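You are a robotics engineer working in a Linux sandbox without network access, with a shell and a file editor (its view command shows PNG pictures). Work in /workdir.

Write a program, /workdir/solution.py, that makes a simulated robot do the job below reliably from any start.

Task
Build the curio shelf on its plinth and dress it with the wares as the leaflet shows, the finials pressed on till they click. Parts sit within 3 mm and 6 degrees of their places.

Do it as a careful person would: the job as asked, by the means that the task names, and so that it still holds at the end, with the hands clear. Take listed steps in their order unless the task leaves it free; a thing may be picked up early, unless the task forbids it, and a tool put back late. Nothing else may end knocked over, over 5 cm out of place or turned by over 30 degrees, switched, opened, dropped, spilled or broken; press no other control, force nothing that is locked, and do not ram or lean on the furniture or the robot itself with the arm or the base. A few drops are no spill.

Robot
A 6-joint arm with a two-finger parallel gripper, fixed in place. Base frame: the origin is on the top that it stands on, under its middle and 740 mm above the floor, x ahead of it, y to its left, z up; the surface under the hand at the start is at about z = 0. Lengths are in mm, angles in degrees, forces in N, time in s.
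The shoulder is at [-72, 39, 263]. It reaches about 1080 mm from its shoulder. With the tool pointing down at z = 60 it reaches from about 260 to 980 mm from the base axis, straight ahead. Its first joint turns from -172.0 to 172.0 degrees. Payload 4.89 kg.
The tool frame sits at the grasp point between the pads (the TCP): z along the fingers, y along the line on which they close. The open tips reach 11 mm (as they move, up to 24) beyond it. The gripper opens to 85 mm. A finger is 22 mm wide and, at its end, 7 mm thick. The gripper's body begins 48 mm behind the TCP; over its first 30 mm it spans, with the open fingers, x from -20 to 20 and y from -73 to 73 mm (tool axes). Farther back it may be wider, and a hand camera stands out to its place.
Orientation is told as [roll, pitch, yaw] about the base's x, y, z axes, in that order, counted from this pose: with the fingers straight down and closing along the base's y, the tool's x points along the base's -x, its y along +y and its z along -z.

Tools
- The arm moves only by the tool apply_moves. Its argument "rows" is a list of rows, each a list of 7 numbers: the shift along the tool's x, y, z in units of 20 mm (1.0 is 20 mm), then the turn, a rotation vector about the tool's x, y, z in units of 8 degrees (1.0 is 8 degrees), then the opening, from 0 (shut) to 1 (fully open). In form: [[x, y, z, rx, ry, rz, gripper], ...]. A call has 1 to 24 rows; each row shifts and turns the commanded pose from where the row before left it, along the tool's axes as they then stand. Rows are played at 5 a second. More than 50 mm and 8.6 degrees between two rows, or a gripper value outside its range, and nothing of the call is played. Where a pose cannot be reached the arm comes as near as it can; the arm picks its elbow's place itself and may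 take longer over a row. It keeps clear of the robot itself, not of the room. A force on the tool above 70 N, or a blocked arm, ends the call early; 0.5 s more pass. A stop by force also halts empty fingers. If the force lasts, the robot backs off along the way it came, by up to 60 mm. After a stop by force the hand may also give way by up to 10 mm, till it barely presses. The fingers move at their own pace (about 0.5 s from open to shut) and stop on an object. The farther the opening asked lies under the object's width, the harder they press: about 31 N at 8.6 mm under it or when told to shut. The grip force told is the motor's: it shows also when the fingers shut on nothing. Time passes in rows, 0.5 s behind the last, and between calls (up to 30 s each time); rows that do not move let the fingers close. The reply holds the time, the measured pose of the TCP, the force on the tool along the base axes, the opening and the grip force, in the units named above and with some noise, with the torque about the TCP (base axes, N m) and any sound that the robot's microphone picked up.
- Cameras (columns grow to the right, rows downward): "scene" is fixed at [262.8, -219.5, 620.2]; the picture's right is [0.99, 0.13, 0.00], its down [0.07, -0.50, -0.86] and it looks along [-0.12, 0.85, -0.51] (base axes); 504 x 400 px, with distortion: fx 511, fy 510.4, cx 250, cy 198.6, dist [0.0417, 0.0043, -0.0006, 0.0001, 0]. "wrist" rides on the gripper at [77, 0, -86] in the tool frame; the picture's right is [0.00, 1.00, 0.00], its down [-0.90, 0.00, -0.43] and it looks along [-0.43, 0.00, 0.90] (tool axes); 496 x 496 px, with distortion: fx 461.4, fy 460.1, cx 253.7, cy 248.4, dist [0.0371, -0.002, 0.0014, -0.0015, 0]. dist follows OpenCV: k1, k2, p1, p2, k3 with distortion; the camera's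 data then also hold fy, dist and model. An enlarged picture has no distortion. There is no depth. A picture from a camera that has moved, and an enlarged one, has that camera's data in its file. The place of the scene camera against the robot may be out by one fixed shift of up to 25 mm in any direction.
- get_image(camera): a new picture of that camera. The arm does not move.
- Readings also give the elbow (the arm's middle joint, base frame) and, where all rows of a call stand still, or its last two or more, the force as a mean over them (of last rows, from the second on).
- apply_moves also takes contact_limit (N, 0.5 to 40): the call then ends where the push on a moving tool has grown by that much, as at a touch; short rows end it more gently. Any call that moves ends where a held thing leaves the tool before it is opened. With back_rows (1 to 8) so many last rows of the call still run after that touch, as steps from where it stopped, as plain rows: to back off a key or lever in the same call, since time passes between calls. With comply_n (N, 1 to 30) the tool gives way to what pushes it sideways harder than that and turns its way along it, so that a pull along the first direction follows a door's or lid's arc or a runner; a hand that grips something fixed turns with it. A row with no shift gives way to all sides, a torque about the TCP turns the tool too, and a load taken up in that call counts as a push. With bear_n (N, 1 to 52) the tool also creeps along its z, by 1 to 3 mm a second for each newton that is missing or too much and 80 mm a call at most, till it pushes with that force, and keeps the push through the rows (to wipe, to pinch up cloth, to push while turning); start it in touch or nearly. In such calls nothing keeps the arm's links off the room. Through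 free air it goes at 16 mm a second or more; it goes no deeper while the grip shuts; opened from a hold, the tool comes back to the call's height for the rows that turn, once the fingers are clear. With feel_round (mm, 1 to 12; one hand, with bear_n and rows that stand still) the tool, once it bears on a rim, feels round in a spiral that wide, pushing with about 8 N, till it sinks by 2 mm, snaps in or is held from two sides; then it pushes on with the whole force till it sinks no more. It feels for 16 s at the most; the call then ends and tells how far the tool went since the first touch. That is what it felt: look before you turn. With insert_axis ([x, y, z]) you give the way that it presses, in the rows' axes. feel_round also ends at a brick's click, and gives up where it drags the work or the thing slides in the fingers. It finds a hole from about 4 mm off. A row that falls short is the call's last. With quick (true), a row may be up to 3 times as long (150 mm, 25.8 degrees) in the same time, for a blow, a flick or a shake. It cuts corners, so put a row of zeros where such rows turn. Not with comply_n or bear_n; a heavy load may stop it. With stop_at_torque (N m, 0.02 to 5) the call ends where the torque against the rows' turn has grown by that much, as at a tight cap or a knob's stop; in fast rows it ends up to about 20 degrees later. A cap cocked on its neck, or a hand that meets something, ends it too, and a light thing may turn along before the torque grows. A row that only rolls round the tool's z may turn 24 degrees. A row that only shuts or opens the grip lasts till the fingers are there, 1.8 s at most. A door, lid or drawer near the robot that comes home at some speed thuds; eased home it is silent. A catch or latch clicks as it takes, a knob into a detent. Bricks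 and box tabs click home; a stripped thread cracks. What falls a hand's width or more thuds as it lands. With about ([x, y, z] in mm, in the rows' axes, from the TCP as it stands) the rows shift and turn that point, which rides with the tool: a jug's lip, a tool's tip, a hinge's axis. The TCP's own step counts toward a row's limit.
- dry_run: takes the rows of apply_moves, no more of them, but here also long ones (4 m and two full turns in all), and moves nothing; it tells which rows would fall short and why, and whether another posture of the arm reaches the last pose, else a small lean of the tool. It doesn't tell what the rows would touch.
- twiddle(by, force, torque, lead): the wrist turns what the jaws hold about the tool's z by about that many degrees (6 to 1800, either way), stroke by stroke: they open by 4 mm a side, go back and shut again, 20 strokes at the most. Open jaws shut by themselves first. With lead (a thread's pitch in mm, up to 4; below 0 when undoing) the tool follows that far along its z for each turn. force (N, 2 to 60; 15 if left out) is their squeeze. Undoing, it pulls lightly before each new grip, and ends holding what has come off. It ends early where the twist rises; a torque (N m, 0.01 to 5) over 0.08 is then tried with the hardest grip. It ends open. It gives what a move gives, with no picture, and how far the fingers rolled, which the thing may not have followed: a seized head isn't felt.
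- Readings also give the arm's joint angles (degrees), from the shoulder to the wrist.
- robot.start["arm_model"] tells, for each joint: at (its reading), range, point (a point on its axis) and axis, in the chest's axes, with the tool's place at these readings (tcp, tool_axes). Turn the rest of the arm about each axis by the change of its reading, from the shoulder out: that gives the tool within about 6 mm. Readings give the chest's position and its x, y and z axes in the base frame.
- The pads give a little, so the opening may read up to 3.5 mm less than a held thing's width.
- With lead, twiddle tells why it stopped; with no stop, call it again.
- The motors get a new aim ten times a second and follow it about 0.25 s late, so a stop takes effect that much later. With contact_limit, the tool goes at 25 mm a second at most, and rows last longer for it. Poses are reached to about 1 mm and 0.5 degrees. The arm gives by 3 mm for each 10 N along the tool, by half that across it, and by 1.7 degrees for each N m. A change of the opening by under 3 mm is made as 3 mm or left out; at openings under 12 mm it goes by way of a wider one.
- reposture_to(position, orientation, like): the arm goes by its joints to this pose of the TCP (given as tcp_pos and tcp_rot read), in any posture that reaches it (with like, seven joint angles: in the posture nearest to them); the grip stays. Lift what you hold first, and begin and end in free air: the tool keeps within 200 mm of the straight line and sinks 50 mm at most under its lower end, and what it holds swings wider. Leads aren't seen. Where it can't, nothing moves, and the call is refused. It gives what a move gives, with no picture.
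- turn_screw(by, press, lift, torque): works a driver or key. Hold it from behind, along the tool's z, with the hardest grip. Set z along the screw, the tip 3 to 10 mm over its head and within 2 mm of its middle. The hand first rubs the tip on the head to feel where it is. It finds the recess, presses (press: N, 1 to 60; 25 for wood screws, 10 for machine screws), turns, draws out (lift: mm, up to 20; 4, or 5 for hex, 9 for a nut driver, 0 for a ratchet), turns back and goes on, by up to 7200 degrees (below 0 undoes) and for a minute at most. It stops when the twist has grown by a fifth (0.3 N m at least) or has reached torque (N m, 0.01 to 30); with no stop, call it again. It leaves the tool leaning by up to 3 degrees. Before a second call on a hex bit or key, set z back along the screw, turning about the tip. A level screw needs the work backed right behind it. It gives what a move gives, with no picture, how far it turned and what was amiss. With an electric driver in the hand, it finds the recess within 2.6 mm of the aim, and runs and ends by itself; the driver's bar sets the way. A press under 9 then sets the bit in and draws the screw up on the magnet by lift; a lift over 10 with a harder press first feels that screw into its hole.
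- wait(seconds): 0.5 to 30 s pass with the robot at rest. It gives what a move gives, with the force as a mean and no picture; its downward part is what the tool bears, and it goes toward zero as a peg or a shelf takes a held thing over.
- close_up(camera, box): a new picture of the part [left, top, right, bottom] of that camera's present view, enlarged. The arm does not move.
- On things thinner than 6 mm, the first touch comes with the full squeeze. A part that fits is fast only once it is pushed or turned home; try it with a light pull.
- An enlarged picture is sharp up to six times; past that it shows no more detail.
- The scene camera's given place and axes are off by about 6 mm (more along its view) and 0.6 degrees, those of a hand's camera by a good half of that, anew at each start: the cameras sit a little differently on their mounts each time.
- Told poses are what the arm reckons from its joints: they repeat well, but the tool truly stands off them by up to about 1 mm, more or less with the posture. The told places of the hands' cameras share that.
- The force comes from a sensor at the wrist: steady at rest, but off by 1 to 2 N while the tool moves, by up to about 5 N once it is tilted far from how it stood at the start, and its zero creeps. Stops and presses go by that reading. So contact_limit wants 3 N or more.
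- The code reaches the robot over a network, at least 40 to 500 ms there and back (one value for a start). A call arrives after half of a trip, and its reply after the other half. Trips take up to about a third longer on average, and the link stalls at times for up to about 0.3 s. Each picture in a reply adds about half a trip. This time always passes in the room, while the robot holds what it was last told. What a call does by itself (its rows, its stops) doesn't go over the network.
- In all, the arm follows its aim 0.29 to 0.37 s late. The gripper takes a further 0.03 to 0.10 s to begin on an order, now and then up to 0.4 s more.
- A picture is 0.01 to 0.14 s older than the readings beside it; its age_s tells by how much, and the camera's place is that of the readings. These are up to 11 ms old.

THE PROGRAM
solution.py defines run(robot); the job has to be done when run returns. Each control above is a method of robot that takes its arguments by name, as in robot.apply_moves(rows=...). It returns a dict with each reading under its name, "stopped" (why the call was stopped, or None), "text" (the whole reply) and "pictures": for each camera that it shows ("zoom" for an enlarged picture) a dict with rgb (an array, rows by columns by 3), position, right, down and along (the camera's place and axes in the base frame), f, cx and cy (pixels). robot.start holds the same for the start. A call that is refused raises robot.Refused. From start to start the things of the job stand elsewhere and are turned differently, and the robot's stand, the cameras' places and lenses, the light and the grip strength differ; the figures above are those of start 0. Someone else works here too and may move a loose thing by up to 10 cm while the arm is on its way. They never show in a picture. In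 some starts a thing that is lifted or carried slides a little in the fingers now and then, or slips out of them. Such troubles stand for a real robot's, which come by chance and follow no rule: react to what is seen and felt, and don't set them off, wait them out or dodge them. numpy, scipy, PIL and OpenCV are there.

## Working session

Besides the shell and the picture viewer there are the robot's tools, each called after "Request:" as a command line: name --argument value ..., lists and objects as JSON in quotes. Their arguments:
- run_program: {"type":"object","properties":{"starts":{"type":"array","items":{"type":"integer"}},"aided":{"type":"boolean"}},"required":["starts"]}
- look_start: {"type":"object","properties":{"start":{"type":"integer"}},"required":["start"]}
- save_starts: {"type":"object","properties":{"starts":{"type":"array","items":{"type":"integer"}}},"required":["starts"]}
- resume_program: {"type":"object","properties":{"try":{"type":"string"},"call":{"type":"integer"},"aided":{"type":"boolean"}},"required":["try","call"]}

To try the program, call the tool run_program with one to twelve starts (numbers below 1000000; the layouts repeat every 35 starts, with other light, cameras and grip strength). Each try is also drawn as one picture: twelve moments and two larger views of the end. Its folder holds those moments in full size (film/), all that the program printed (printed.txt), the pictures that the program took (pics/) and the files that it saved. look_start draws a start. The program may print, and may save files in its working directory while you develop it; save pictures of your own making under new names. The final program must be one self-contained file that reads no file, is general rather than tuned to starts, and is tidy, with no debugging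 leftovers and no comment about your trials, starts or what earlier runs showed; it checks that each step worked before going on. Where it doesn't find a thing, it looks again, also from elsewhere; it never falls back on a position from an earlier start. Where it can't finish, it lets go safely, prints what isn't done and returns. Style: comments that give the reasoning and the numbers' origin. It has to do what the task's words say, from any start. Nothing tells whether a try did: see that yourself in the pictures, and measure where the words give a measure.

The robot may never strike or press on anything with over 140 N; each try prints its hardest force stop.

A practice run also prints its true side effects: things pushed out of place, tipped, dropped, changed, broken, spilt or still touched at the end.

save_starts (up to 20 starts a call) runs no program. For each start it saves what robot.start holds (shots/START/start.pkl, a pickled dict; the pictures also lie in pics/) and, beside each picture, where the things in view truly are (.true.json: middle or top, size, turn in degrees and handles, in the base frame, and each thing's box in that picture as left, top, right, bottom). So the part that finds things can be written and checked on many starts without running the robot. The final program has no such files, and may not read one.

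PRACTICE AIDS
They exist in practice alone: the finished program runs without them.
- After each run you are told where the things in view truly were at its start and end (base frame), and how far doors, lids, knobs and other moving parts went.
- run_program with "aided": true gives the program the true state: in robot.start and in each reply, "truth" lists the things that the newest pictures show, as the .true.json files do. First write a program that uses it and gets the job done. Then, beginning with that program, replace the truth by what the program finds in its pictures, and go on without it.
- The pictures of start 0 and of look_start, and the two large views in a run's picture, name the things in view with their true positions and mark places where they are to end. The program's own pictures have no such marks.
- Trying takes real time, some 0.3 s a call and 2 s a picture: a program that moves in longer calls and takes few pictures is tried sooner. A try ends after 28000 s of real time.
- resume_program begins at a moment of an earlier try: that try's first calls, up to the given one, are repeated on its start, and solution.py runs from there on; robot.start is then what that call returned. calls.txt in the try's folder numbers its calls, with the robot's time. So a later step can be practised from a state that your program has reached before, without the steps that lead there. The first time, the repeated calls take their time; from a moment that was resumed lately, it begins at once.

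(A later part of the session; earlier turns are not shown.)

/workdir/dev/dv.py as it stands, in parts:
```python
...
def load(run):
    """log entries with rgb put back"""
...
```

```bash
cd /workdir/dev; cat d_world.py
```

```text
# ------------------------------------------------------------------------------------------------
# The kit, and finding it on the table
# ------------------------------------------------------------------------------------------------

class Trouble(Exception):
    """A step can't go on as planned, but may be tried again."""


class DeadEnd(Exception):
    """The job can't be finished."""


class Part:
    """A part of the kit: where it is (None while unknown), and its place in the plinth's frame."""

    def __init__(self, name, shape, x=0, z=0):
        self.name, self.shape, self.place = name, shape, shift(x, 0, z)
        self.pose = self.last_seen = None
        self.stand = None       # an upright's place in the rack
        self.done, self.searches = False, 0
        self.refound = False    # whether it has been searched for and found, and not touched since

    def lose(self):
        self.last_seen, self.pose = carry(self.pose, self.shape.middle), None
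        self.done, self.searches = False, 0

    def least_merit(self):
        """How well the part has to fit a close picture to count as being where it is expected.

        A board that has been moved along its length, or a toppled finial, still fits by half.
        One that has been searched for may lie where it shows badly.
        """
        return GOOD_MERIT if self.refound else 0.55 if self.shape in WARES else 0.7


def leaflet_steps():
    """The parts in the leaflet's order; x runs to the right as one faces the name plate."""
    return [Part("left medium upright", MEDIUM, -120, 22),
            Part("middle medium upright", MEDIUM, 0, 22),
            Part("tallest upright", TALLEST, 120, 22),
            Part("red cup", RED_CUP, -60, 22 - RECESS_DEPTH),
            Part("vase", VASE, 62, 22 - RECESS_DEPTH),
            Part("long board", LONG_BOARD, -48, 82),
            Part("tall upright", TALL, -92, 92),
            Part("white cup", WHITE_CUP, -44, 92 - RECESS_DEPTH),
            Part("lower short upright", SHORT, 24, 92),
            Part("short board", SHORT_BOARD, 73, 132),
            Part("upper short upright", SHORT, 52, 142),
            Part("blue cup", BLUE_CUP, 88, 142 - RECESS_DEPTH),
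            Part("top board", TOP_BOARD, -20, 182),
            Part("left finial", FINIAL, -20 - PIN_X, 192),
            Part("right finial", FINIAL, -20 + PIN_X, 192),
            Part("teapot", TEAPOT, -20, 192 - RECESS_DEPTH),
            Part("lid", LID, -20, 192 - RECESS_DEPTH + LID_SEAT)]


GOOD_MERIT = 0.38
SHEET = Shape("dark", [block((-1300, 1300), (-1300, 1300), (-100, 0))])
SAG = 12        # about as far as a part may slide down between the pads at once


def merit(found):
    """One number for a fit. True ones reach 0.6 to 0.95; look-alikes mostly stay under 0.45."""
    return found.support * min(1, found.fill / 0.75) * min(1, found.seen / 40)


def distinct(shape, poses):
    """The poses, without those that lie in the same place as an earlier one."""
    middles = [carry(T, shape.middle) for T in poses]
    return [T for i, T in enumerate(poses)
            if all(np.linalg.norm(middles[i] - m) > 12 for m in middles[:i])]


def both_ways(shape, T):
    """T, and T turned end for end: a rough outline hardly tells which way round a thing lies."""
    middle = pose(carry(T, shape.middle))
    return [T] if is_spun(shape, T) else [T, middle @ turn(Z, 180) @ inverse(middle) @ T]


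def faces(T, point):
    """Whether a point lies before a leaflet at pose T, so that it can be read from there."""
    return angle_between(carry(inverse(T), point) * (1, 1, 0), -Y) < 45


def rival_poses(shape, T):
    """Poses that a distant picture can't tell from T."""
    if shape is TEAPOT:
        return [T @ turn(Z, yaw) for yaw in range(0, 360, 24)]
    return both_ways(shape, T)


class Clutter:
    """Whatever else stands about, as a map of cells that are taken up to one height."""

    CELL, CORNER, CELLS = 5, np.array([-1300, -1300]), 520

    def __init__(self, taken, height):
        self.away = distance_transform_edt(~taken) * self.CELL if taken.any() else taken + 1e3
        self.low, self.high = np.r_[self.CORNER, 0], np.r_[-self.CORNER, height]
        outlines = cv2.findContours(np.uint8(taken), cv2.RETR_EXTERNAL, cv2.CHAIN_APPROX_SIMPLE)[0]
        self.solids = [np.array([(*xy, z) for xy in outline[:, 0] * self.CELL + self.CORNER
                                 for z in (0, height)]) for outline in outlines]

    def depth(self, points):
        cells = ((points[:, :2] - self.CORNER) / self.CELL).round().astype(int)
        column, row = np.clip(cells, 0, self.CELLS - 1).T
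        return -np.maximum(self.away[row, column], points[:, 2] - self.high[2])

    @classmethod
    def level(cls, views, images, z):
        return sum(view.level(image, z, cls.CORNER, cls.CELL, cls.CELLS)
                   for view, image in zip(views, images))

    @classmethod
    def table_outline(cls, views):
        """The corners of the rectangle round the table top."""
        table = cls.level(views, [v.mask("table") for v in views], 0) > 0.6
        table = cv2.morphologyEx(table.astype(np.uint8), cv2.MORPH_OPEN, np.ones((7, 7)))
        outline = max(cv2.findContours(table, cv2.RETR_EXTERNAL, cv2.CHAIN_APPROX_SIMPLE)[0],
                      key=cv2.contourArea)
        return cv2.boxPoints(cv2.minAreaRect(outline)) * cls.CELL + cls.CORNER

    @classmethod
    def mapped(cls, views, known, outline):
        """Maps of unknown things. A cell is free from the height at which table shows in it."""
        unknown = [v.usable * v.apart_from(known) for v in views]
        table = [v.mask("table") * u for v, u in zip(views, unknown)]
        on_table = cv2.fillConvexPoly(np.zeros((cls.CELLS,) * 2, np.uint8),
                                      ((outline - cls.CORNER) / cls.CELL).astype(np.int32), 1)
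        taken = (cls.level(views, unknown, 0) > 0.9) & (cv2.erode(on_table, np.ones((7, 7))) > 0)
        maps = []
        for z, height in ((0, 35), (30, 70), (65, 110)):
            taken &= cls.level(views, table, z) < 0.4
            taken = cv2.morphologyEx(taken.astype(np.uint8), cv2.MORPH_OPEN, np.ones((3, 3))) > 0
            maps.append((cls(taken, height), np.eye(4)))
        return maps


def walls(outline):
    """What the arm keeps out of, round the table.

    The robot stands at a free corner, and walls run along the edges far from it. Furniture may
    stand beyond the other two; next to the robot, whose own links need the room, there is none.
    """
    wall = Shape("white", [block((10, 300), (-1500, 1500), (0, 1500))])
    furniture = Shape("dark", [block((150, 600), (450 * way, 1500 * way), (0, 1500))
                               for way in (1, -1)])
    for a, b in zip(outline, np.roll(outline, -1, axis=0)):
        out = unit((a + b) / 2 - outline.mean(0))
        yield wall if a @ out > 550 else furniture, turn(Z, heading(out)) @ shift(a @ out, 0, 0)


class Bench:
    """What is known of the table, and the moves and looks that keep it up to date."""

    def __init__(self, arm):
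        self.arm, self.parts = arm, leaflet_steps()
        self.plinth = Part("plinth", PLINTH)
        self.rack = Part("rack", RACK)
        self.leaflet = Part("leaflet", LEAFLET)
        self.fixed, self.outline = [(STAND, np.eye(4))], None
        self.clutter = [(Clutter(np.zeros((Clutter.CELLS,) * 2, bool), 0), np.eye(4))]
        self.held = self.grip = None        # the part in the hand, and its pose in the tool frame
        self.shaken = False                 # whether a fall may have upset other things
        self.shelf_lost = False             # whether there are signs that the plinth has been moved
        # The scene camera is aimed at the work.
        scene = arm.robot.start["pictures"]["scene"]
        eye, along = np.array(scene["position"]), np.array(scene["along"])
        self.bearing = heading(eye - along * eye[2] / along[2] - WAIST)

    def point(self, radius, z=0, turned=0):
        """A point so far from the robot towards the work, or at a bearing turned from that."""
        return carry(shift(*WAIST[:2], z) @ turn(Z, self.bearing + turned), radius * X)

    def things(self, *without):
        if self.held:
            self.held.pose = self.arm.tool @ self.grip
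        everything = [self.plinth, self.rack, self.leaflet] + self.parts
        return [(p.shape, p.pose) for p in everything if p.pose is not None and p not in without]

    def obstacles(self, *without):
        return self.things(self.held, *without) + self.fixed + self.clutter

    def loose(self):
        """The parts that lie on the table."""
        return [p for p in self.parts if p.pose is not None and p is not self.held
                and lowest(p.shape, p.pose) < 4]

    # ---- Getting about

    def hand(self):
        """The gap between the fingers, and points all over what they hold."""
        if self.held:
            return self.arm.gap, carry(self.grip, self.held.shape.skin)
        return self.arm.opening, NO_LOAD

    def room(self, poses):
        """The least room for the hand as it is now, with its load, at these poses."""
        gap, load = self.hand()
        return hand_clearance(poses, gap, self.obstacles(), load)

    def sight(self, part, T, tool):
        """The share of the part at pose T that other things leave in sight of the hand's camera."""
        points, eye = carry(T, part.shape.core[:40]), (tool @ MOUNT)[:3, 3]
        hidden = [shape.hides(carry(inverse(U), points), carry(inverse(U), eye), 0)
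                  for shape, U in self.things(part)]
        return 1 - np.any(hidden, axis=0).mean()

    def clear_routes(self, start, goal, gap, load, obstacles):
        # Any loose part may have been moved since it was seen, so cross above the tallest of them.
        tallest = max([10] + [p.shape.high[2] for p in self.loose() if p.shape not in UPRIGHTS])
        aloft = obstacles + [(SHEET, shift(0, 0, tallest - 8))]

        def room(poses):
            return hand_clearance(poses, gap, obstacles, load)

        def room_aloft(poses):
            """A load may sag in the fingers on the way."""
            sagged = [raised(T, -SAG) for T in poses[::2]] if len(load) else []
            return hand_clearance(poses + sagged, gap, aloft, load)
        return routes(start, goal, room, room_aloft)

    def has_way(self, T, gap, load, obstacles):
        """Whether a clear way leads from pose T to the free air high over the work."""
        above = hand_pose(self.point(550, 430), self.bearing)
        return any(self.clear_routes(T, above, gap, load, obstacles))

    def way_to(self, goal, then=()):
        """A clear path to goal, from where the arm can go on to the poses then; or None."""
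        start, step = self.arm.aim, 30 if self.held else 45
        for A, B in self.clear_routes(start, goal, *self.hand(), self.obstacles()):
            over = sweep(A, B, step)
            if self.arm.reaches([A, *over[::-(len(over) // 8 + 1)][::-1], goal, *then]):
                # The arm lags by a third of a second: a still row stops it cutting a corner.
                legs = line(start, A, step), over, line(B, goal, step)
                return [T for leg in legs for T in leg + leg[-1:]]
            dbg('dry run fails')
        return None

    def follow(self, path, **options):
        """Plays a path and returns why it stopped short, or None. A lost load is a Trouble."""
        gap = self.arm.gap
        stop = self.arm.play(path, **options)
        if stop: dbg('stop',stop[:90],self.arm.tool[:3,3],self.arm.force,self.arm.gap)
        if self.held and (self.arm.gap < gap - 4 or stop and "left" in stop):
            part = self.held
            self.arm.set_fingers(0)
            dbg('DROP',self.held.name,stop,self.arm.gap,(self.arm.tool@self.grip)[:3,3])
            if self.arm.gap > 3:        # a tapered part can slide a long way and still be held
                raise Trouble(f"the {part.name} slid in the fingers")
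            self.held, self.shaken, part.pose = None, True, self.arm.tool @ self.grip
            part.lose()
            raise Trouble(f"the {part.name} slipped out of the fingers")
        return stop

    def move(self, goal, step, **options):
        """Goes straight to goal, in rows of step mm, and settles there."""
        return self.follow(line(self.arm.aim, goal, step) + [goal], **options)

    def travel(self, goal, then=()):
        path = self.way_to(goal, then)
        if path is None:
            raise Trouble("there is no clear way for the arm")
        if self.follow(path):
            raise Trouble("the arm was stopped on its way")

    def face(self, point, distance, yaws=(0, 35, -35, 70, -70, 110, -110, 150, -150),
             leans=(0, -15, 15, -30, 30)):
        """Aims the camera at point, from the first free one of these directions (0 is outward)."""
        if not self.held and hand_clearance([self.arm.aim], FULL_GAP, self.obstacles()) > 20:
            self.arm.opening = FULL_GAP     # open fingers hide less of the picture's middle
        outward = heading(point - WAIST)
        for further, lean, yaw in itertools.product((0, 80), leans, yaws):
            T = look_pose(point, outward + yaw, distance + further, lean)
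            if arm_at(T)[1] > 6 and self.room([T]) > 20:
                path = self.way_to(T)
                if path and not self.follow(path):
                    return True
        return False

    # ---- Finding things

    def sweep_views(self, offsets, rings):
        """Pictures from high up, at these bearings from the work's, on (radius, lean) rings."""
        views = []
        for radius, lean in rings:
            # Right of -92 degrees the stand's post is in the forearm's way.
            bearings = np.unique(np.maximum(self.bearing + np.array(offsets), -92))
            if heading(self.arm.aim[:3, 3] - WAIST) > bearings.mean():
                bearings = bearings[::-1]
            for bearing in bearings:
                T = hand_pose(self.point(radius, 430, bearing - self.bearing), bearing, lean)
                path = self.way_to(T) if self.room([T]) > 20 else None
                if path and not self.follow(path):
                    views.append(self.arm.look())
        return views

    def first_sweep(self):
        return self.sweep_views((-50, -25, 0, 25, 50), ((500, 0), (430, 22)))

    def second_sweep(self):
        return self.sweep_views((-62, -37, -12, 12, 37, 62), ((680, 8), (480, 12)))

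    def search(self, views, shape, rest, others, count):
        """Fits of a shape that rests on the table as in the pose rest, the best first."""
        if not views:
            return []
        # From one yaw to the next the shape's ends move by about 9 mm.
        step = 360 if is_spun(shape, rest) else np.clip(500 / shape.radius, 3, 30)
        yaws = np.arange(0, 360, step)
        # The leaflet hides all behind it, so only its foot marks its place clearly.
        probe = LEAFLET_FOOT if shape is LEAFLET else shape
        likely = (T for T in candidates(views, probe, rest, self.point(600), 750, yaws, others)
                  if inside(self.outline, T[:3, 3]) > 0.2 * probe.radius - 5)
        fits = [fit(views, shape, U, on_level(U, 0.3, 0.1), others, 5 + shape.radius / 20)
                for T in itertools.islice(likely, count) for U in both_ways(probe, T)]
        return sorted(fits, key=merit, reverse=True)

    def inspect(self, part, T):
        """Takes a close picture of what seems to be the part at pose T, and fits it there."""
        if not self.face(carry(T, part.shape.middle), 220 + 0.5 * part.shape.radius):
            return Fit(T, 0.0, 0.0, 0.0)
        view = self.arm.look(part.shape, T)
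        return max((fit([view], part.shape, U, on_level(U), self.things(part), 6)
                    for U in rival_poses(part.shape, T)), key=merit)

    def find(self, part, views):
        """Looks for a part as the kit is laid out. A close picture has to agree."""
        fits = self.search(views, part.shape, usual_rest(part.shape), self.things(), 4)
        for T in distinct(part.shape, [f.pose for f in fits if merit(f) > 0.35])[:3]:
            close = self.inspect(part, T)
            dbg('find',part.name,T[:2,3].round(),'close',close.pose[:3,3],heading(close.pose[:3,0]),*close[1:])
            if merit(close) > GOOD_MERIT:
                part.pose = close.pose
                return

    def look_from_sides(self, point, distance, *enlarged):
        """Pictures of a point from four sides, or as many of them as the arm can get to."""
        yaws = np.array([-135, -45, 45, 135]) * (1 if posture(self.arm.aim)[5] > 0 else -1)
        return [self.arm.look(*enlarged) for yaw in yaws
                if self.face(point, distance, (yaw, yaw + 25, yaw - 25))]

    def can_rest(self, shape, T, others):
        """Whether a part can be at pose T: in nothing, and steady on the table or on something."""
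        skin, core = carry(T, shape.skin), carry(T, shape.core)
        within = sum((s.depth(carry(inverse(U), core)) > 0).mean() for s, U in others
                     if (shape, s) != (LID, TEAPOT))
        # Things of the same size and colour may stand about; they were there before.
        if within > 0.15 or (self.clutter[0][0].depth(core) >= 0).mean() > 0.6:
            return False
        # A ware has many ways to lie on the bare table; a flat part lies on a face.
        steady = shape not in BOARDS + UPRIGHTS or np.abs(T[2, :3]).max() > 0.98
        return (steady and abs(skin[:, 2].min()) < 4
                or clearance(skin, self.things() + self.clutter) < 4)

    def search_anyhow(self, views, shape, centre, radius, hints, others):
        """Fits of a shape in any pose near centre, the best first; hints are poses to try too."""
        if len(views) < 2:
            return []
        freedom, fits = (5, 5, 5, 10, 10, 10), []
        poses = tumbled(views, shape, centre, radius, others, self.clutter)
        # A round ware shows few edges when it stands on its foot or rim, and so scores low there.
        rests = [resting(shape, Y, tilt) for tilt in (0, tilts(shape)[0])]
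        poses += [pose(carry(T, shape.middle) - carry(rest, shape.middle)) @ rest
                  for T in distinct(shape, poses)[:2] for rest in rests if is_spun(shape, rest)]
        for T in hints + poses:
            found = fit(views, shape, T, freedom, others, 4)
            if 0.4 < merit(found) < 0.85:       # it may have settled on some of the edges only
                found = max(found, fit(views, shape, found.pose, freedom, others, 8), key=merit)
            dbg('  anyhow',carry(found.pose,shape.middle),found.pose[2,:3],*found[1:],self.can_rest(shape,found.pose,others))
            if merit(found) > 0.35 and self.can_rest(shape, found.pose, others):
                fits.append(found)
        # A pose that is mostly hidden may fit well by chance.
        return sorted(fits, key=lambda f: (0.4 - merit(f)) * np.sqrt(f.seen))

    def pick_out(self, part, views, spot, others):
        """The pose of a part that lies anyhow near a spot, from far views, then close; or None."""
        shape, fits = part.shape, []
        # What falls near its place, or near the rack, may well have dropped in.
        places = [T for T in (part.pose, self.plinth.pose @ part.place, part.stand)
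                  if T is not None and (T is part.pose or plan_distance(T[:3, 3], spot) < 60)]
        hints = [raised(T, height) for T in places for height in (0, 8)]
        guesses = [f.pose for f in self.search_anyhow(views, shape, spot, 170, hints, others)]
        for T in distinct(shape, guesses[:1] + places + distinct(shape, guesses)[1:3]):
            if all(merit(f) < 0.8 for f in fits):
                middle = carry(T, shape.middle)
                close = self.look_from_sides(middle, 230 + shape.radius, shape, T)
                dbg('close',part.name,middle,len(close))
                close += views if len(close) < 2 else []    # at the end of its reach
                likely = both_ways(shape, T) + hints
                fits += self.search_anyhow(close, shape, middle, 20, likely, others)[:1]
        found = max(fits, key=merit, default=None)
        if found is None or merit(found) < 0.58:
            return None
        dbg('FOUND',part.name,carry(found.pose,shape.middle),found.pose[2,:3],merit(found))
        return right_way_up(shape, levelled(shape, found.pose))

    def upset(self, parts, views):
        """Those of the parts that the views show not to be where they were."""
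        def has_moved(p):
            found = fit(views, p.shape, p.pose, (2, 2, 2, 2, 2, 2), self.things(p), 3)
            moved = np.linalg.norm(carry(found.pose - p.pose, p.shape.middle))
            dbg('  check',p.name,moved,*found[1:])
            # From this far, woodwork that hasn't moved scores 0.7 and more, and wares 0.6.
            least = 0.55 if p.shape.colour == "wood" else 0.4
            return found.seen > 100 and (merit(found) < least or moved > 5.5)
        # A finial that has clicked is fast.
        return [p for p in parts if not (p.done and p.shape is FINIAL) and has_moved(p)]

    def woodwork(self):
        """The plinth with the boards and uprights built on it, and the shape of them all."""
        wood = [self.plinth] + [p for p in self.parts if p.done and p.shape in BOARDS + UPRIGHTS]
        return wood, joined([(p.shape, p.place) for p in wood])

    def move_shelf(self, T):
        """Notes that the plinth, with all that stands on it, is at pose T."""
        change = T @ inverse(self.plinth.pose)
        for p in [self.plinth] + [p for p in self.parts if p.done]:
            p.pose = change @ p.pose

    def find_shelf(self):
        """Looks for the shelf round where it stood: someone may have moved it by up to 10 cm."""
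        (wood, shape), T, self.shelf_lost = self.woodwork(), self.plinth.pose, False
        views = self.look_from_sides(carry(T, shape.middle), 480)
        if not views:
            return
        others = self.things(*wood, *(p for p in self.parts if p.done))
        yaws = heading(T[:3, 0]) + np.arange(-60, 61, 3)
        likely = candidates(views, shape, np.eye(4), T[:3, 3], 130, yaws, others)
        found = max((fit(views, shape, U, on_level(U, 0.3, 0.1), others, 12)
                     for U in (T, *itertools.islice(likely, 4))), key=merit)
        dbg('SHELF',difference(T,found.pose),*found[1:])
        if merit(found) > 0.5:
            self.move_shelf(found.pose)

    def find_near(self, part, spot):
        """Looks for a part round a spot, and for any that its fall has upset there."""
        views = self.look_from_sides(spot * (1, 1, 0.5), 420)
        dbg('near',part.name,spot,len(views))
        if self.upset([self.plinth], views):
            self.find_shelf()
        near = [p for p in self.parts
                if self.shaken and p.pose is not None and plan_distance(p.pose[:3, 3], spot) < 250]
        doubtful, self.shaken = self.upset(near, views), False
        # A small shape may fit a piece of a larger one, but not the other way round.
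        for p in sorted([part, *doubtful], key=lambda p: -p.shape.radius):
            # One that was only covered passes the test once the thing on it is known.
            if p is not part and not self.upset([p], views):
                doubtful.remove(p)
            elif (T := self.pick_out(p, views, spot, self.things(*doubtful))) is not None:
                p.pose, p.done, p.refound = T, False, True
                doubtful = [other for other in doubtful if other is not p]
        for p in self.upset(doubtful, views):
            dbg('UPSET',p.name)
            p.lose()
        return part.pose is not None

    def find_again(self, part):
        """Looks for a lost part round where it was last seen, then all over the table."""
        part.searches += 1
        if part.last_seen is not None and self.find_near(part, part.last_seen):
            return
        shape, views = part.shape, self.first_sweep() + self.second_sweep()
        fits = [found for tilt in (0, tilts(shape)[0])
                for found in self.search(views, shape, resting(shape, Y, tilt), self.things(), 8)
                if merit(found) > 0.3 and self.can_rest(shape, found.pose, self.things())]
        for T in distinct(shape, [f.pose for f in sorted(fits, key=merit, reverse=True)])[:3]:
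            if self.find_near(part, carry(T, shape.middle)):
                return

    def find_fixtures(self, views):
        """Finds plinth, leaflet and full rack, and returns the merit of the poorest of the fits."""
        known, least = [], 1
        for thing in (self.plinth, self.leaflet, self.rack):
            shape = FULL_RACK if thing is self.rack else thing.shape
            if thing is not self.plinth or not self.arm.optics.calibrated:
                fits = self.search(views, shape, np.eye(4), known, 6)
                if shape is LEAFLET:    # its outline is much the same from behind
                    fits = [f for f in fits if faces(f.pose, self.plinth.pose[:3, 3])]
                dbg('find',shape.colour,[round(float(merit(f)),2) for f in fits[:3]])
                if not fits:
                    return 0
                thing.pose, least = flat(fits[0].pose), min(least, merit(fits[0]))
            known.append((shape, thing.pose))
        uprights = [p for p in self.parts if p.shape in UPRIGHTS]
        for shape, T in zip(RACK_ORDER, RACK_PLACES):
            part = next(p for p in uprights if p.shape is shape)
            part.pose = part.stand = self.rack.pose @ T
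            uprights.remove(part)
        return least

    def find_parts(self, views):
        """Finds what hasn't been found yet, the large things first: they then mask the pictures."""
        for part in sorted(self.parts, key=lambda p: -p.shape.radius):
            if part.pose is None:
                self.find(part, views)
        return all(p.pose is not None for p in self.parts)

    def survey(self):
        """The first look round: the table and its walls, the kit, and what else stands there."""
        arm = self.arm
        # An arm that starts beyond the post has to swing clear of it before it draws in.
        start = posture(arm.aim)
        if start[0] < np.radians(-105):
            arm.play(sweep(arm.aim, from_posture(np.r_[np.radians(-100), start[1:]]), 45))
        views = self.first_sweep() or [arm.look()]
        arm.optics.learn_table(views, self.point(450))
        self.outline = Clutter.table_outline(views)
        self.fixed += walls(self.outline)
        dbg('table',self.outline.round().tolist(),[T[:2,3].round().tolist() for s,T in self.fixed[1:]])
        # True fits score from 0.45 up while the camera's mount is unknown, and 0.7 thereafter.
        if self.find_fixtures(views) < 0.42:
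            views += self.second_sweep()
            if self.find_fixtures(views) < 0.25:
                raise DeadEnd("the plinth, the rack or the leaflet is not to be seen")
        self.study_plinth()
        if self.find_fixtures(views) < 0.6 or not self.find_parts(views):
            views += self.second_sweep()
            self.find_fixtures(views)
            self.find_parts(views)
        for part in self.parts:
            if part.pose is None:
                self.find_again(part)
        self.clutter = Clutter.mapped(views, self.things(), self.outline)

    def study_plinth(self):
        """Looks at the plinth from all sides, to calibrate the camera and find the name plate."""
        T = self.plinth.pose
        along = heading(T[:3, 0]) - heading(T[:3, 3] - WAIST)
        yaws = sorted((along + k * 90 + 180) % 360 - 180 for k in range(4))
        views = [self.arm.look() for yaw, distance in zip(yaws, (300, 230, 300, 230))
                 if self.face(carry(T, 22 * Z), distance, (yaw, yaw + 20, yaw - 20), (0, -15, -30))]
        # A mount that is 8 mm off sets views from opposite sides 16 mm apart.
        for reach in (20, 8):
            T = calibrate(self.arm.optics, views, PLINTH, T, self.things(self.plinth), reach)

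        def plate(U):
            """How much less red the pictures are where the plate would be: it is brass."""
            points = carry(U, NAME_PLATE)
            shown = [1 - v.sample(v.mask("wood"), v.project(points)[0]).mean() for v in views
                     if carry(inverse(U), v.camera[:3, 3])[1] < -85]
            return np.mean(shown) if shown else 0.5
        dbg('mount',difference(np.eye(4),self.arm.optics.mount_error),'plate',plate(T),plate(T@turn(Z,180)),len(views),'offset',self.arm.offset)
        T = max(T, T @ turn(Z, 180), key=plate)
        self.plinth.pose = fit(views, PLINTH, T, on_level(T), self.things(self.plinth), 2).pose

    def free_spots(self, part):
        """Bare places in easy reach where the part could be put down: roomy ones near it first."""
        scored, obstacles = [], self.obstacles(part)
        for turned, radius in itertools.product(range(-60, 61, 4), range(380, 760, 30)):
            spot = self.point(radius, 0, max(turned, -80 - self.bearing))
            edge = inside(self.outline, spot)
            # Past 120 mm round the part even a leaning hand has no use for more room.
            reach = 80 + part.shape.radius
            room = min(edge, reach + clearance(np.array([[*spot[:2], 5, reach]]), obstacles))
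            if room > min(part.shape.radius, 30) + 20 and edge > part.shape.radius + 40:
                scored.append((0.05 * np.linalg.norm(spot - part.pose[:3, 3]) - room, spot))
        spots = []
        for _, spot in sorted(scored, key=lambda pair: pair[0]):
            if all(np.linalg.norm(spot - other) > 80 for other in spots):
                spots.append(spot)
        return spots[:5]
```

```bash
cd /workdir/dev; cat > t85.py <<'E'
"""errors in the plinth frame of top board, teapot, lid"""
import pickle,glob,sys,numpy as np
np.set_printoptions(precision=1,suppress=True,linewidth=200)
PL={'top shelf board':(-20,191),'show teapot':(-26.5,214),'show teapot lid':(-20,243.2),'bud vase':(62,59.3)}
for d in sorted(sum((glob.glob(f'/workdir/runs/{a}*') for a in sys.argv[1:]),[])):
    L=pickle.load(open(d+'/log.pkl','rb')); T=[(i,t) for i,(n,k,r) in enumerate(L) for t in r.get('truth') or []]
    if not T: continue
    S=pickle.load(open(d+'/snaps.pkl','rb'))[-1]; M=S['parts'][-3]['pose']; ex=M[:2,0]/np.linalg.norm(M[:2,0])
    P=[t for i,t in T if t['name']=='shelf plinth'][-1]; out=[]
    for name,(x,z) in PL.items():
        c=[(i,t,np.array([(np.array(t['centre'][:2])-P['centre'][:2])@ex-x,(np.array(t['centre'][:2])-P['centre'][:2])@(-ex[1],ex[0]),t['centre'][2]-z])) for i,t in T if t['name']==name]
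        c=[v for v in c if np.abs(v[2]).max()<14]
        if c: out.append(f"{name[-6:]} {c[-1][2]} t{c[-1][1]['tilt']} y{(c[-1][1]['yaw']-P['yaw']+90)%180-90:.0f}")
    print(d[-12:],' | '.join(out))
E
python3 t85.py 053 054 055 057; python3 - <<'E'
import pickle,glob
d=sorted(glob.glob('/workdir/runs/057*137'))[0]
L=pickle.load(open(d+'/log.pkl','rb'))
for t in L[-2][2].get('truth') or L[-3][2].get('truth'): print(t)
E
```

```text
053_start100  board [-0.5  1.1  0. ] t0 y0 | teapot [-1.1  1.2  0. ] t0 y-1 | ot lid [-1.2  0.4 -0.2] t0 y85 | d vase [ 1.   0.9 -0.3] t0 y29
054_start108  board [0.  0.9 0. ] t0 y0 | teapot [0.1 1.  0. ] t0 y-1 | ot lid [ 0.7  1.7 -0.2] t1 y43 | d vase [ 1.8  2.  -0.3] t0 y-30
054_start109  board [-0.2 -0.7  0. ] t0 y1 | teapot [ 0.2 -0.8  0. ] t0 y0 | ot lid [ 0.2 -2.7 -0.2] t1 y-14 | d vase [ 1.5 -2.4 -0.3] t0 y-56
054_start110  board [ 0.2 -0.   0. ] t0 y-1 | teapot [ 0.3 -0.7  0. ] t0 y-1 | ot lid [ 0.9 -0.7 -0.2] t0 y57 | d vase [ 1.6  1.5 -0.3] t0 y41
054_start111  board [-2.1 -0.8  0. ] t0 y1 | teapot [-1.  -0.7  0. ] t0 y0 | ot lid [-2.7 -2.1 -0.2] t0 y-66 | d vase [-1.3  0.3 -0.3] t0 y65
054_start112  board [-1.  -1.1  0. ] t0 y0 | teapot [-1.5 -1.1  0. ] t0 y-1 | ot lid [-1.  -1.1 -0.2] t0 y-33 | d vase [-0.   0.2 -0.3] t0 y1
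054_start113  board [-0.5 -0.5  0. ] t0 y0 | teapot [-1.1 -0.5  0. ] t0 y-1 | ot lid [-0.5  0.9 -0.2] t0 y-36 | d vase [ 2.4  0.2 -0.3] t0 y71
054_start114 d vase [ 2.1 -0.5 -0.3] t0 y10
054_start115  board [-0.4 -0.1  0. ] t0 y0 | teapot [0.2 1.1 0. ] t0 y0 | ot lid [ 0.6 -0.3 -0.2] t0 y-59 | d vase [ 2.1 -0.4 -0.3] t0 y-68
054_start116 d vase [ 1.  -0.  -0.3] t0 y69
054_start117  board [-0.2  0.9  0. ] t0 y0 | teapot [-0.8  1.2  0. ] t0 y0 | ot lid [-0.1 -0.1 -0.2] t0 y83 | d vase [ 1.3  0.6 -0.3] t0 y-78
054_start118  board [0.  1.1 0. ] t0 y1 | teapot [-1.5  1.5  0. ] t0 y0 | ot lid [-1.9  3.2 -0.2] t0 y16 | d vase [ 1.1 -0.4 -0.3] t0 y22
054_start119  board [-1.2  0.   0. ] t0 y0 | teapot [-0.7  0.9  0. ] t0 y-1 | ot lid [-1.1  1.  -0.2] t0 y24 | d vase [ 0.6  0.1 -0.3] t0 y-18
055_start114  board [-0.4  0.5  0. ] t0 y1 | teapot [0.  0.5 0. ] t0 y1 | ot lid [ 0.6  0.7 -0.2] t0 y-31 | d vase [ 2.3 -2.  -0.3] t0 y9
055_start116  board [-1.   0.2  0. ] t0 y1 | teapot [-1.5 -0.7  0. ] t0 y1 | ot lid [-1.   0.2 -0.2] t0 y33 | d vase [-0.  -0.6 -0.3] t0 y65
055_start120  board [-1.3 -0.6  0. ] t0 y0 | teapot [-1.9  0.2  0. ] t0 y-1 | ot lid [-0.6  0.2 -0.2] t0 y-54 | d vase [-0.9  0.1 -0.3] t0 y-85
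055_start121  board [ 0.  -0.1  0. ] t0 y0 | teapot [-0.5  0.8  0. ] t0 y0 | ot lid [ 0.  -0.1 -0.2] t0 y-83 | d vase [ 1.   0.4 -0.3] t0 y11
055_start122  board [-0.1  1.3  0. ] t0 y0 | teapot [-0.6  1.1  0. ] t0 y0 | ot lid [-0.1  1.3 -0.2] t0 y44 | d vase [ 0.   0.1 -0.3] t0 y-66
055_start123  board [-1.  -0.5  0. ] t0 y-1 | d vase [-1.  -0.4 -0.3] t0 y-31
055_start124  board [-1.2 -0.9  0. ] t0 y0 | teapot [-0.4 -0.8  0. ] t0 y0 | ot lid [-2.  -1.6 -0.2] t0 y-68 | d vase [-1.2 -1.4 -0.3] t0 y-71
055_start125  board [0.6 0.4 0. ] t0 y0 | teapot [0.7 0.1 0. ] t0 y0 | ot lid [ 1.2  1.3 -0.2] t0 y8 | d vase [-0.4 -0.1 -0.3] t0 y-42
055_start126  board [ 0.1 -1.9  0. ] t0 y0 | teapot [-0.5 -1.6  0. ] t0 y0 | ot lid [ 0.1 -1.9 -0.2] t0 y-21 | d vase [ 0.4 -0.9 -0.3] t0 y-72
055_start127  board [-0.   0.3  0. ] t0 y0 | teapot [-0.6  1.   0. ] t0 y0 | ot lid [-1.1  1.2 -0.2] t0 y72 | d vase [-0.   1.3 -0.3] t0 y6
055_start128  board [-0.8  2.2  0. ] t0 y1 | teapot [-0.6  2.7  0. ] t0 y2 | ot lid [-1.7  2.6 -0.2] t0 y-24 | d vase [ 0.4 -1.2 -0.3] t0 y10
055_start129  board [-1.2 -0.5  0. ] t0 y0 | teapot [-1.9 -1.6  0. ] t0 y0 | ot lid [-1.3 -1.5 -0.2] t0 y75 | d vase [ 0.4 -0.4 -0.3] t0 y45
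057_start109  board [-1.2 -1.   0. ] t0 y0 | teapot [-0.8 -1.1  0. ] t0 y0 | ot lid [-1.2 -1.  -0.2] t0 y-10 | d vase [-0.   0.6 -0.3] t0 y-51
057_start123 d vase [ 0.   0.7 -0.3] t0 y-31
057_start130  board [0.2 0.8 0. ] t0 y0 | teapot [0.3 0.3 0. ] t0 y-1 | ot lid [-1.3 -0.6 -0.2] t0 y15 | d vase [ 0.2 -1.  -0.3] t0 y-37
057_start131  board [-1.2  1.6  0. ] t0 y-1 | teapot [-1.1  1.   0. ] t0 y-1 | ot lid [-2.6  0.2 -0.2] t0 y84 | d vase [-0.5  0.  -0.3] t0 y-86
057_start132 d vase [ 0.8 -0.1 -0.3] t0 y48
057_start133  board [0.2 0.1 0. ] t0 y-1 | teapot [-0.4 -0.4  0. ] t0 y-2 | ot lid [-0.5 -0.7 -0.2] t0 y-32 | d vase [ 0.3  1.4 -0.3] t0 y-75
057_start134  board [-0.  1.  0.] t0 y0 | teapot [0.5 0.9 0. ] t0 y0 | ot lid [-0.   1.   1.8] t12 y-82 | d vase [ 1.   0.2 -0.3] t0 y-59
057_start135  board [-1.2  1.8  0. ] t0 y0 | teapot [-1.1  1.2  0. ] t0 y-1 | ot lid [-1.2  0.4 -0.2] t0 y-88 | d vase [-0.5  0.9 -0.3] t0 y33
057_start136  board [-0.6  0.4  0. ] t0 y-1 | teapot [-0.5  0.6  0. ] t0 y0 | ot lid [ 0.   1.2 -0.2] t0 y-59 | d vase [ 0.5 -0.4 -0.3] t0 y44
057_start137  board [-1.2  1.   0. ] t0 y0 | teapot [-0.8  1.2  0. ] t0 y1 | ot lid [-3.   2.4 -0.2] t0 y-55 | d vase [-0.8  0.5 -0.3] t0 y-62
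057_start138  board [-0.2 -0.5  0. ] t0 y1 | teapot [-0.1 -0.   0. ] t0 y0 | ot lid [-1.1 -1.1 -0.2] t0 y-9 | d vase [ 0.7  0.4 -0.3] t0 y-35
057_start139  board [-0.1 -0.7  0. ] t0 y-1 | teapot [ 0.4 -1.3  0. ] t0 y-1 | ot lid [-2.1 -1.6 -0.2] t0 y-20 | d vase [ 0.1  0.  -0.3] t0 y-79
{'name': 'shelf plinth', 'centre': [122.0, -517.0, 11.0], 'size': [290.0, 84.0, 22.0], 'yaw': 11.0, 'tilt': 0, 'foot_top_z': [0.0, 22.0]}
{'name': 'medium upright', 'centre': [4.0, -539.0, 52.0], 'size': [10.0, 58.0, 78.0], 'yaw': 11.0, 'tilt': 0, 'foot_top_z': [13.0, 91.0]}
{'name': 'medium upright', 'centre': [122.0, -517.0, 52.0], 'size': [10.0, 58.0, 78.0], 'yaw': -169.0, 'tilt': 0, 'foot_top_z': [13.0, 91.0]}
{'name': 'tallest upright', 'centre': [240.0, -494.0, 77.0], 'size': [10.0, 58.0, 128.0], 'yaw': -170.0, 'tilt': 0, 'foot_top_z': [13.0, 141.0]}
{'name': 'short upright', 'centre': [172.0, -507.0, 162.0], 'size': [10.0, 58.0, 58.0], 'yaw': -169.0, 'tilt': 0, 'foot_top_z': [133.0, 191.0]}
{'name': 'tall upright', 'centre': [31.0, -534.0, 137.0], 'size': [10.0, 58.0, 108.0], 'yaw': -169.0, 'tilt': 0, 'foot_top_z': [83.0, 191.0]}
{'name': 'short upright', 'centre': [145.0, -512.0, 112.0], 'size': [10.0, 58.0, 58.0], 'yaw': -169.0, 'tilt': 0, 'foot_top_z': [83.0, 141.0]}
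{'name': 'long shelf board', 'centre': [74.0, -526.0, 87.0], 'size': [180.0, 58.0, 10.0], 'yaw': 11.0, 'tilt': 0, 'foot_top_z': [82.0, 92.0]}
{'name': 'short shelf board', 'centre': [193.0, -503.0, 137.0], 'size': [130.0, 58.0, 10.0], 'yaw': 10.0, 'tilt': 0, 'foot_top_z': [132.0, 142.0]}
{'name': 'top shelf board', 'centre': [101.0, -520.0, 191.0], 'size': [224.0, 58.0, 18.0], 'yaw': -169.0, 'tilt': 0, 'foot_top_z': [182.0, 200.0]}
{'name': 'show cup', 'centre': [63.0, -527.0, 33.0], 'size': [48.0, 48.0, 28.0], 'yaw': -114.0, 'tilt': 0, 'foot_top_z': [19.0, 47.0]}
{'name': 'show cup', 'centre': [78.0, -525.0, 103.0], 'size': [48.0, 48.0, 28.0], 'yaw': 21.0, 'tilt': 0, 'foot_top_z': [89.0, 117.0]}
{'name': 'show cup', 'centre': [208.0, -500.0, 153.0], 'size': [48.0, 48.0, 28.0], 'yaw': 147.0, 'tilt': 0, 'foot_top_z': [139.0, 167.0]}
{'name': 'bud vase', 'centre': [182.0, -505.0, 59.0], 'size': [48.0, 46.0, 81.0], 'yaw': -51.0, 'tilt': 0, 'foot_top_z': [19.0, 100.0]}
{'name': 'show teapot', 'centre': [95.0, -521.0, 214.0], 'size': [91.0, 63.0, 50.0], 'yaw': 12.0, 'tilt': 0, 'foot_top_z': [189.0, 239.0], 'handles': [[55.0, -530.0, 220.0]]}
{'name': 'show teapot lid', 'centre': [99.0, -519.0, 243.0], 'size': [34.0, 34.0, 27.0], 'yaw': -44.0, 'tilt': 0, 'foot_top_z': [230.0, 257.0]}
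```

```bash
cd /workdir/dev; grep -n -i "LID\|TEAPOT" a_shapes.py | head -40; d=$(ls -d /workdir/runs/057*137); grep -n "== teapot" -A70 $d/printed.txt | cut -c1-170 | head -120
```

```text
116:    """A convex solid of revolution about z, from (radius, z) pairs."""
129:def surface_points(solid, spacing):
130:    """Points all over a convex solid's faces, about spacing mm apart."""
131:    points = [solid]
132:    for a, b, c in solid[ConvexHull(solid).simplices]:
141:    """A union of convex solids, with the rims of its holes given as (polygon, face normal).
146:    def __init__(self, colour, solids, rims=()):
147:        self.colour, self.solids, self.rims = colour, solids, list(rims)
148:        self.round = all(np.allclose(s.mean(0)[:2], 0) and len(s) % 32 == 0 for s in solids)
149:        hulls = [ConvexHull(s) for s in solids]
151:        self.corners = np.vstack(solids)
175:        return np.vstack([surface_points(solid, 8) for solid in self.solids])
229:    return Shape("wood", [carry(T, solid) for shape, T in pieces for solid in shape.solids],
271:LID_SEAT = 40.5           # the lid's foot above the teapot's
279:TOP_BOARD = board(224, (-72, 72), 0, 22.5, [solid * (side, 1, 1) for side in (-1, 1) for solid in (
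287:TEAPOT = Shape("wood", [
293:LID = Shape("wood", [
313:WARES = (*CUPS, VASE, TEAPOT, LID)
332:            else (128, 45) if shape is LID else (180, 96) if shape in CUPS else (180, 76))
```

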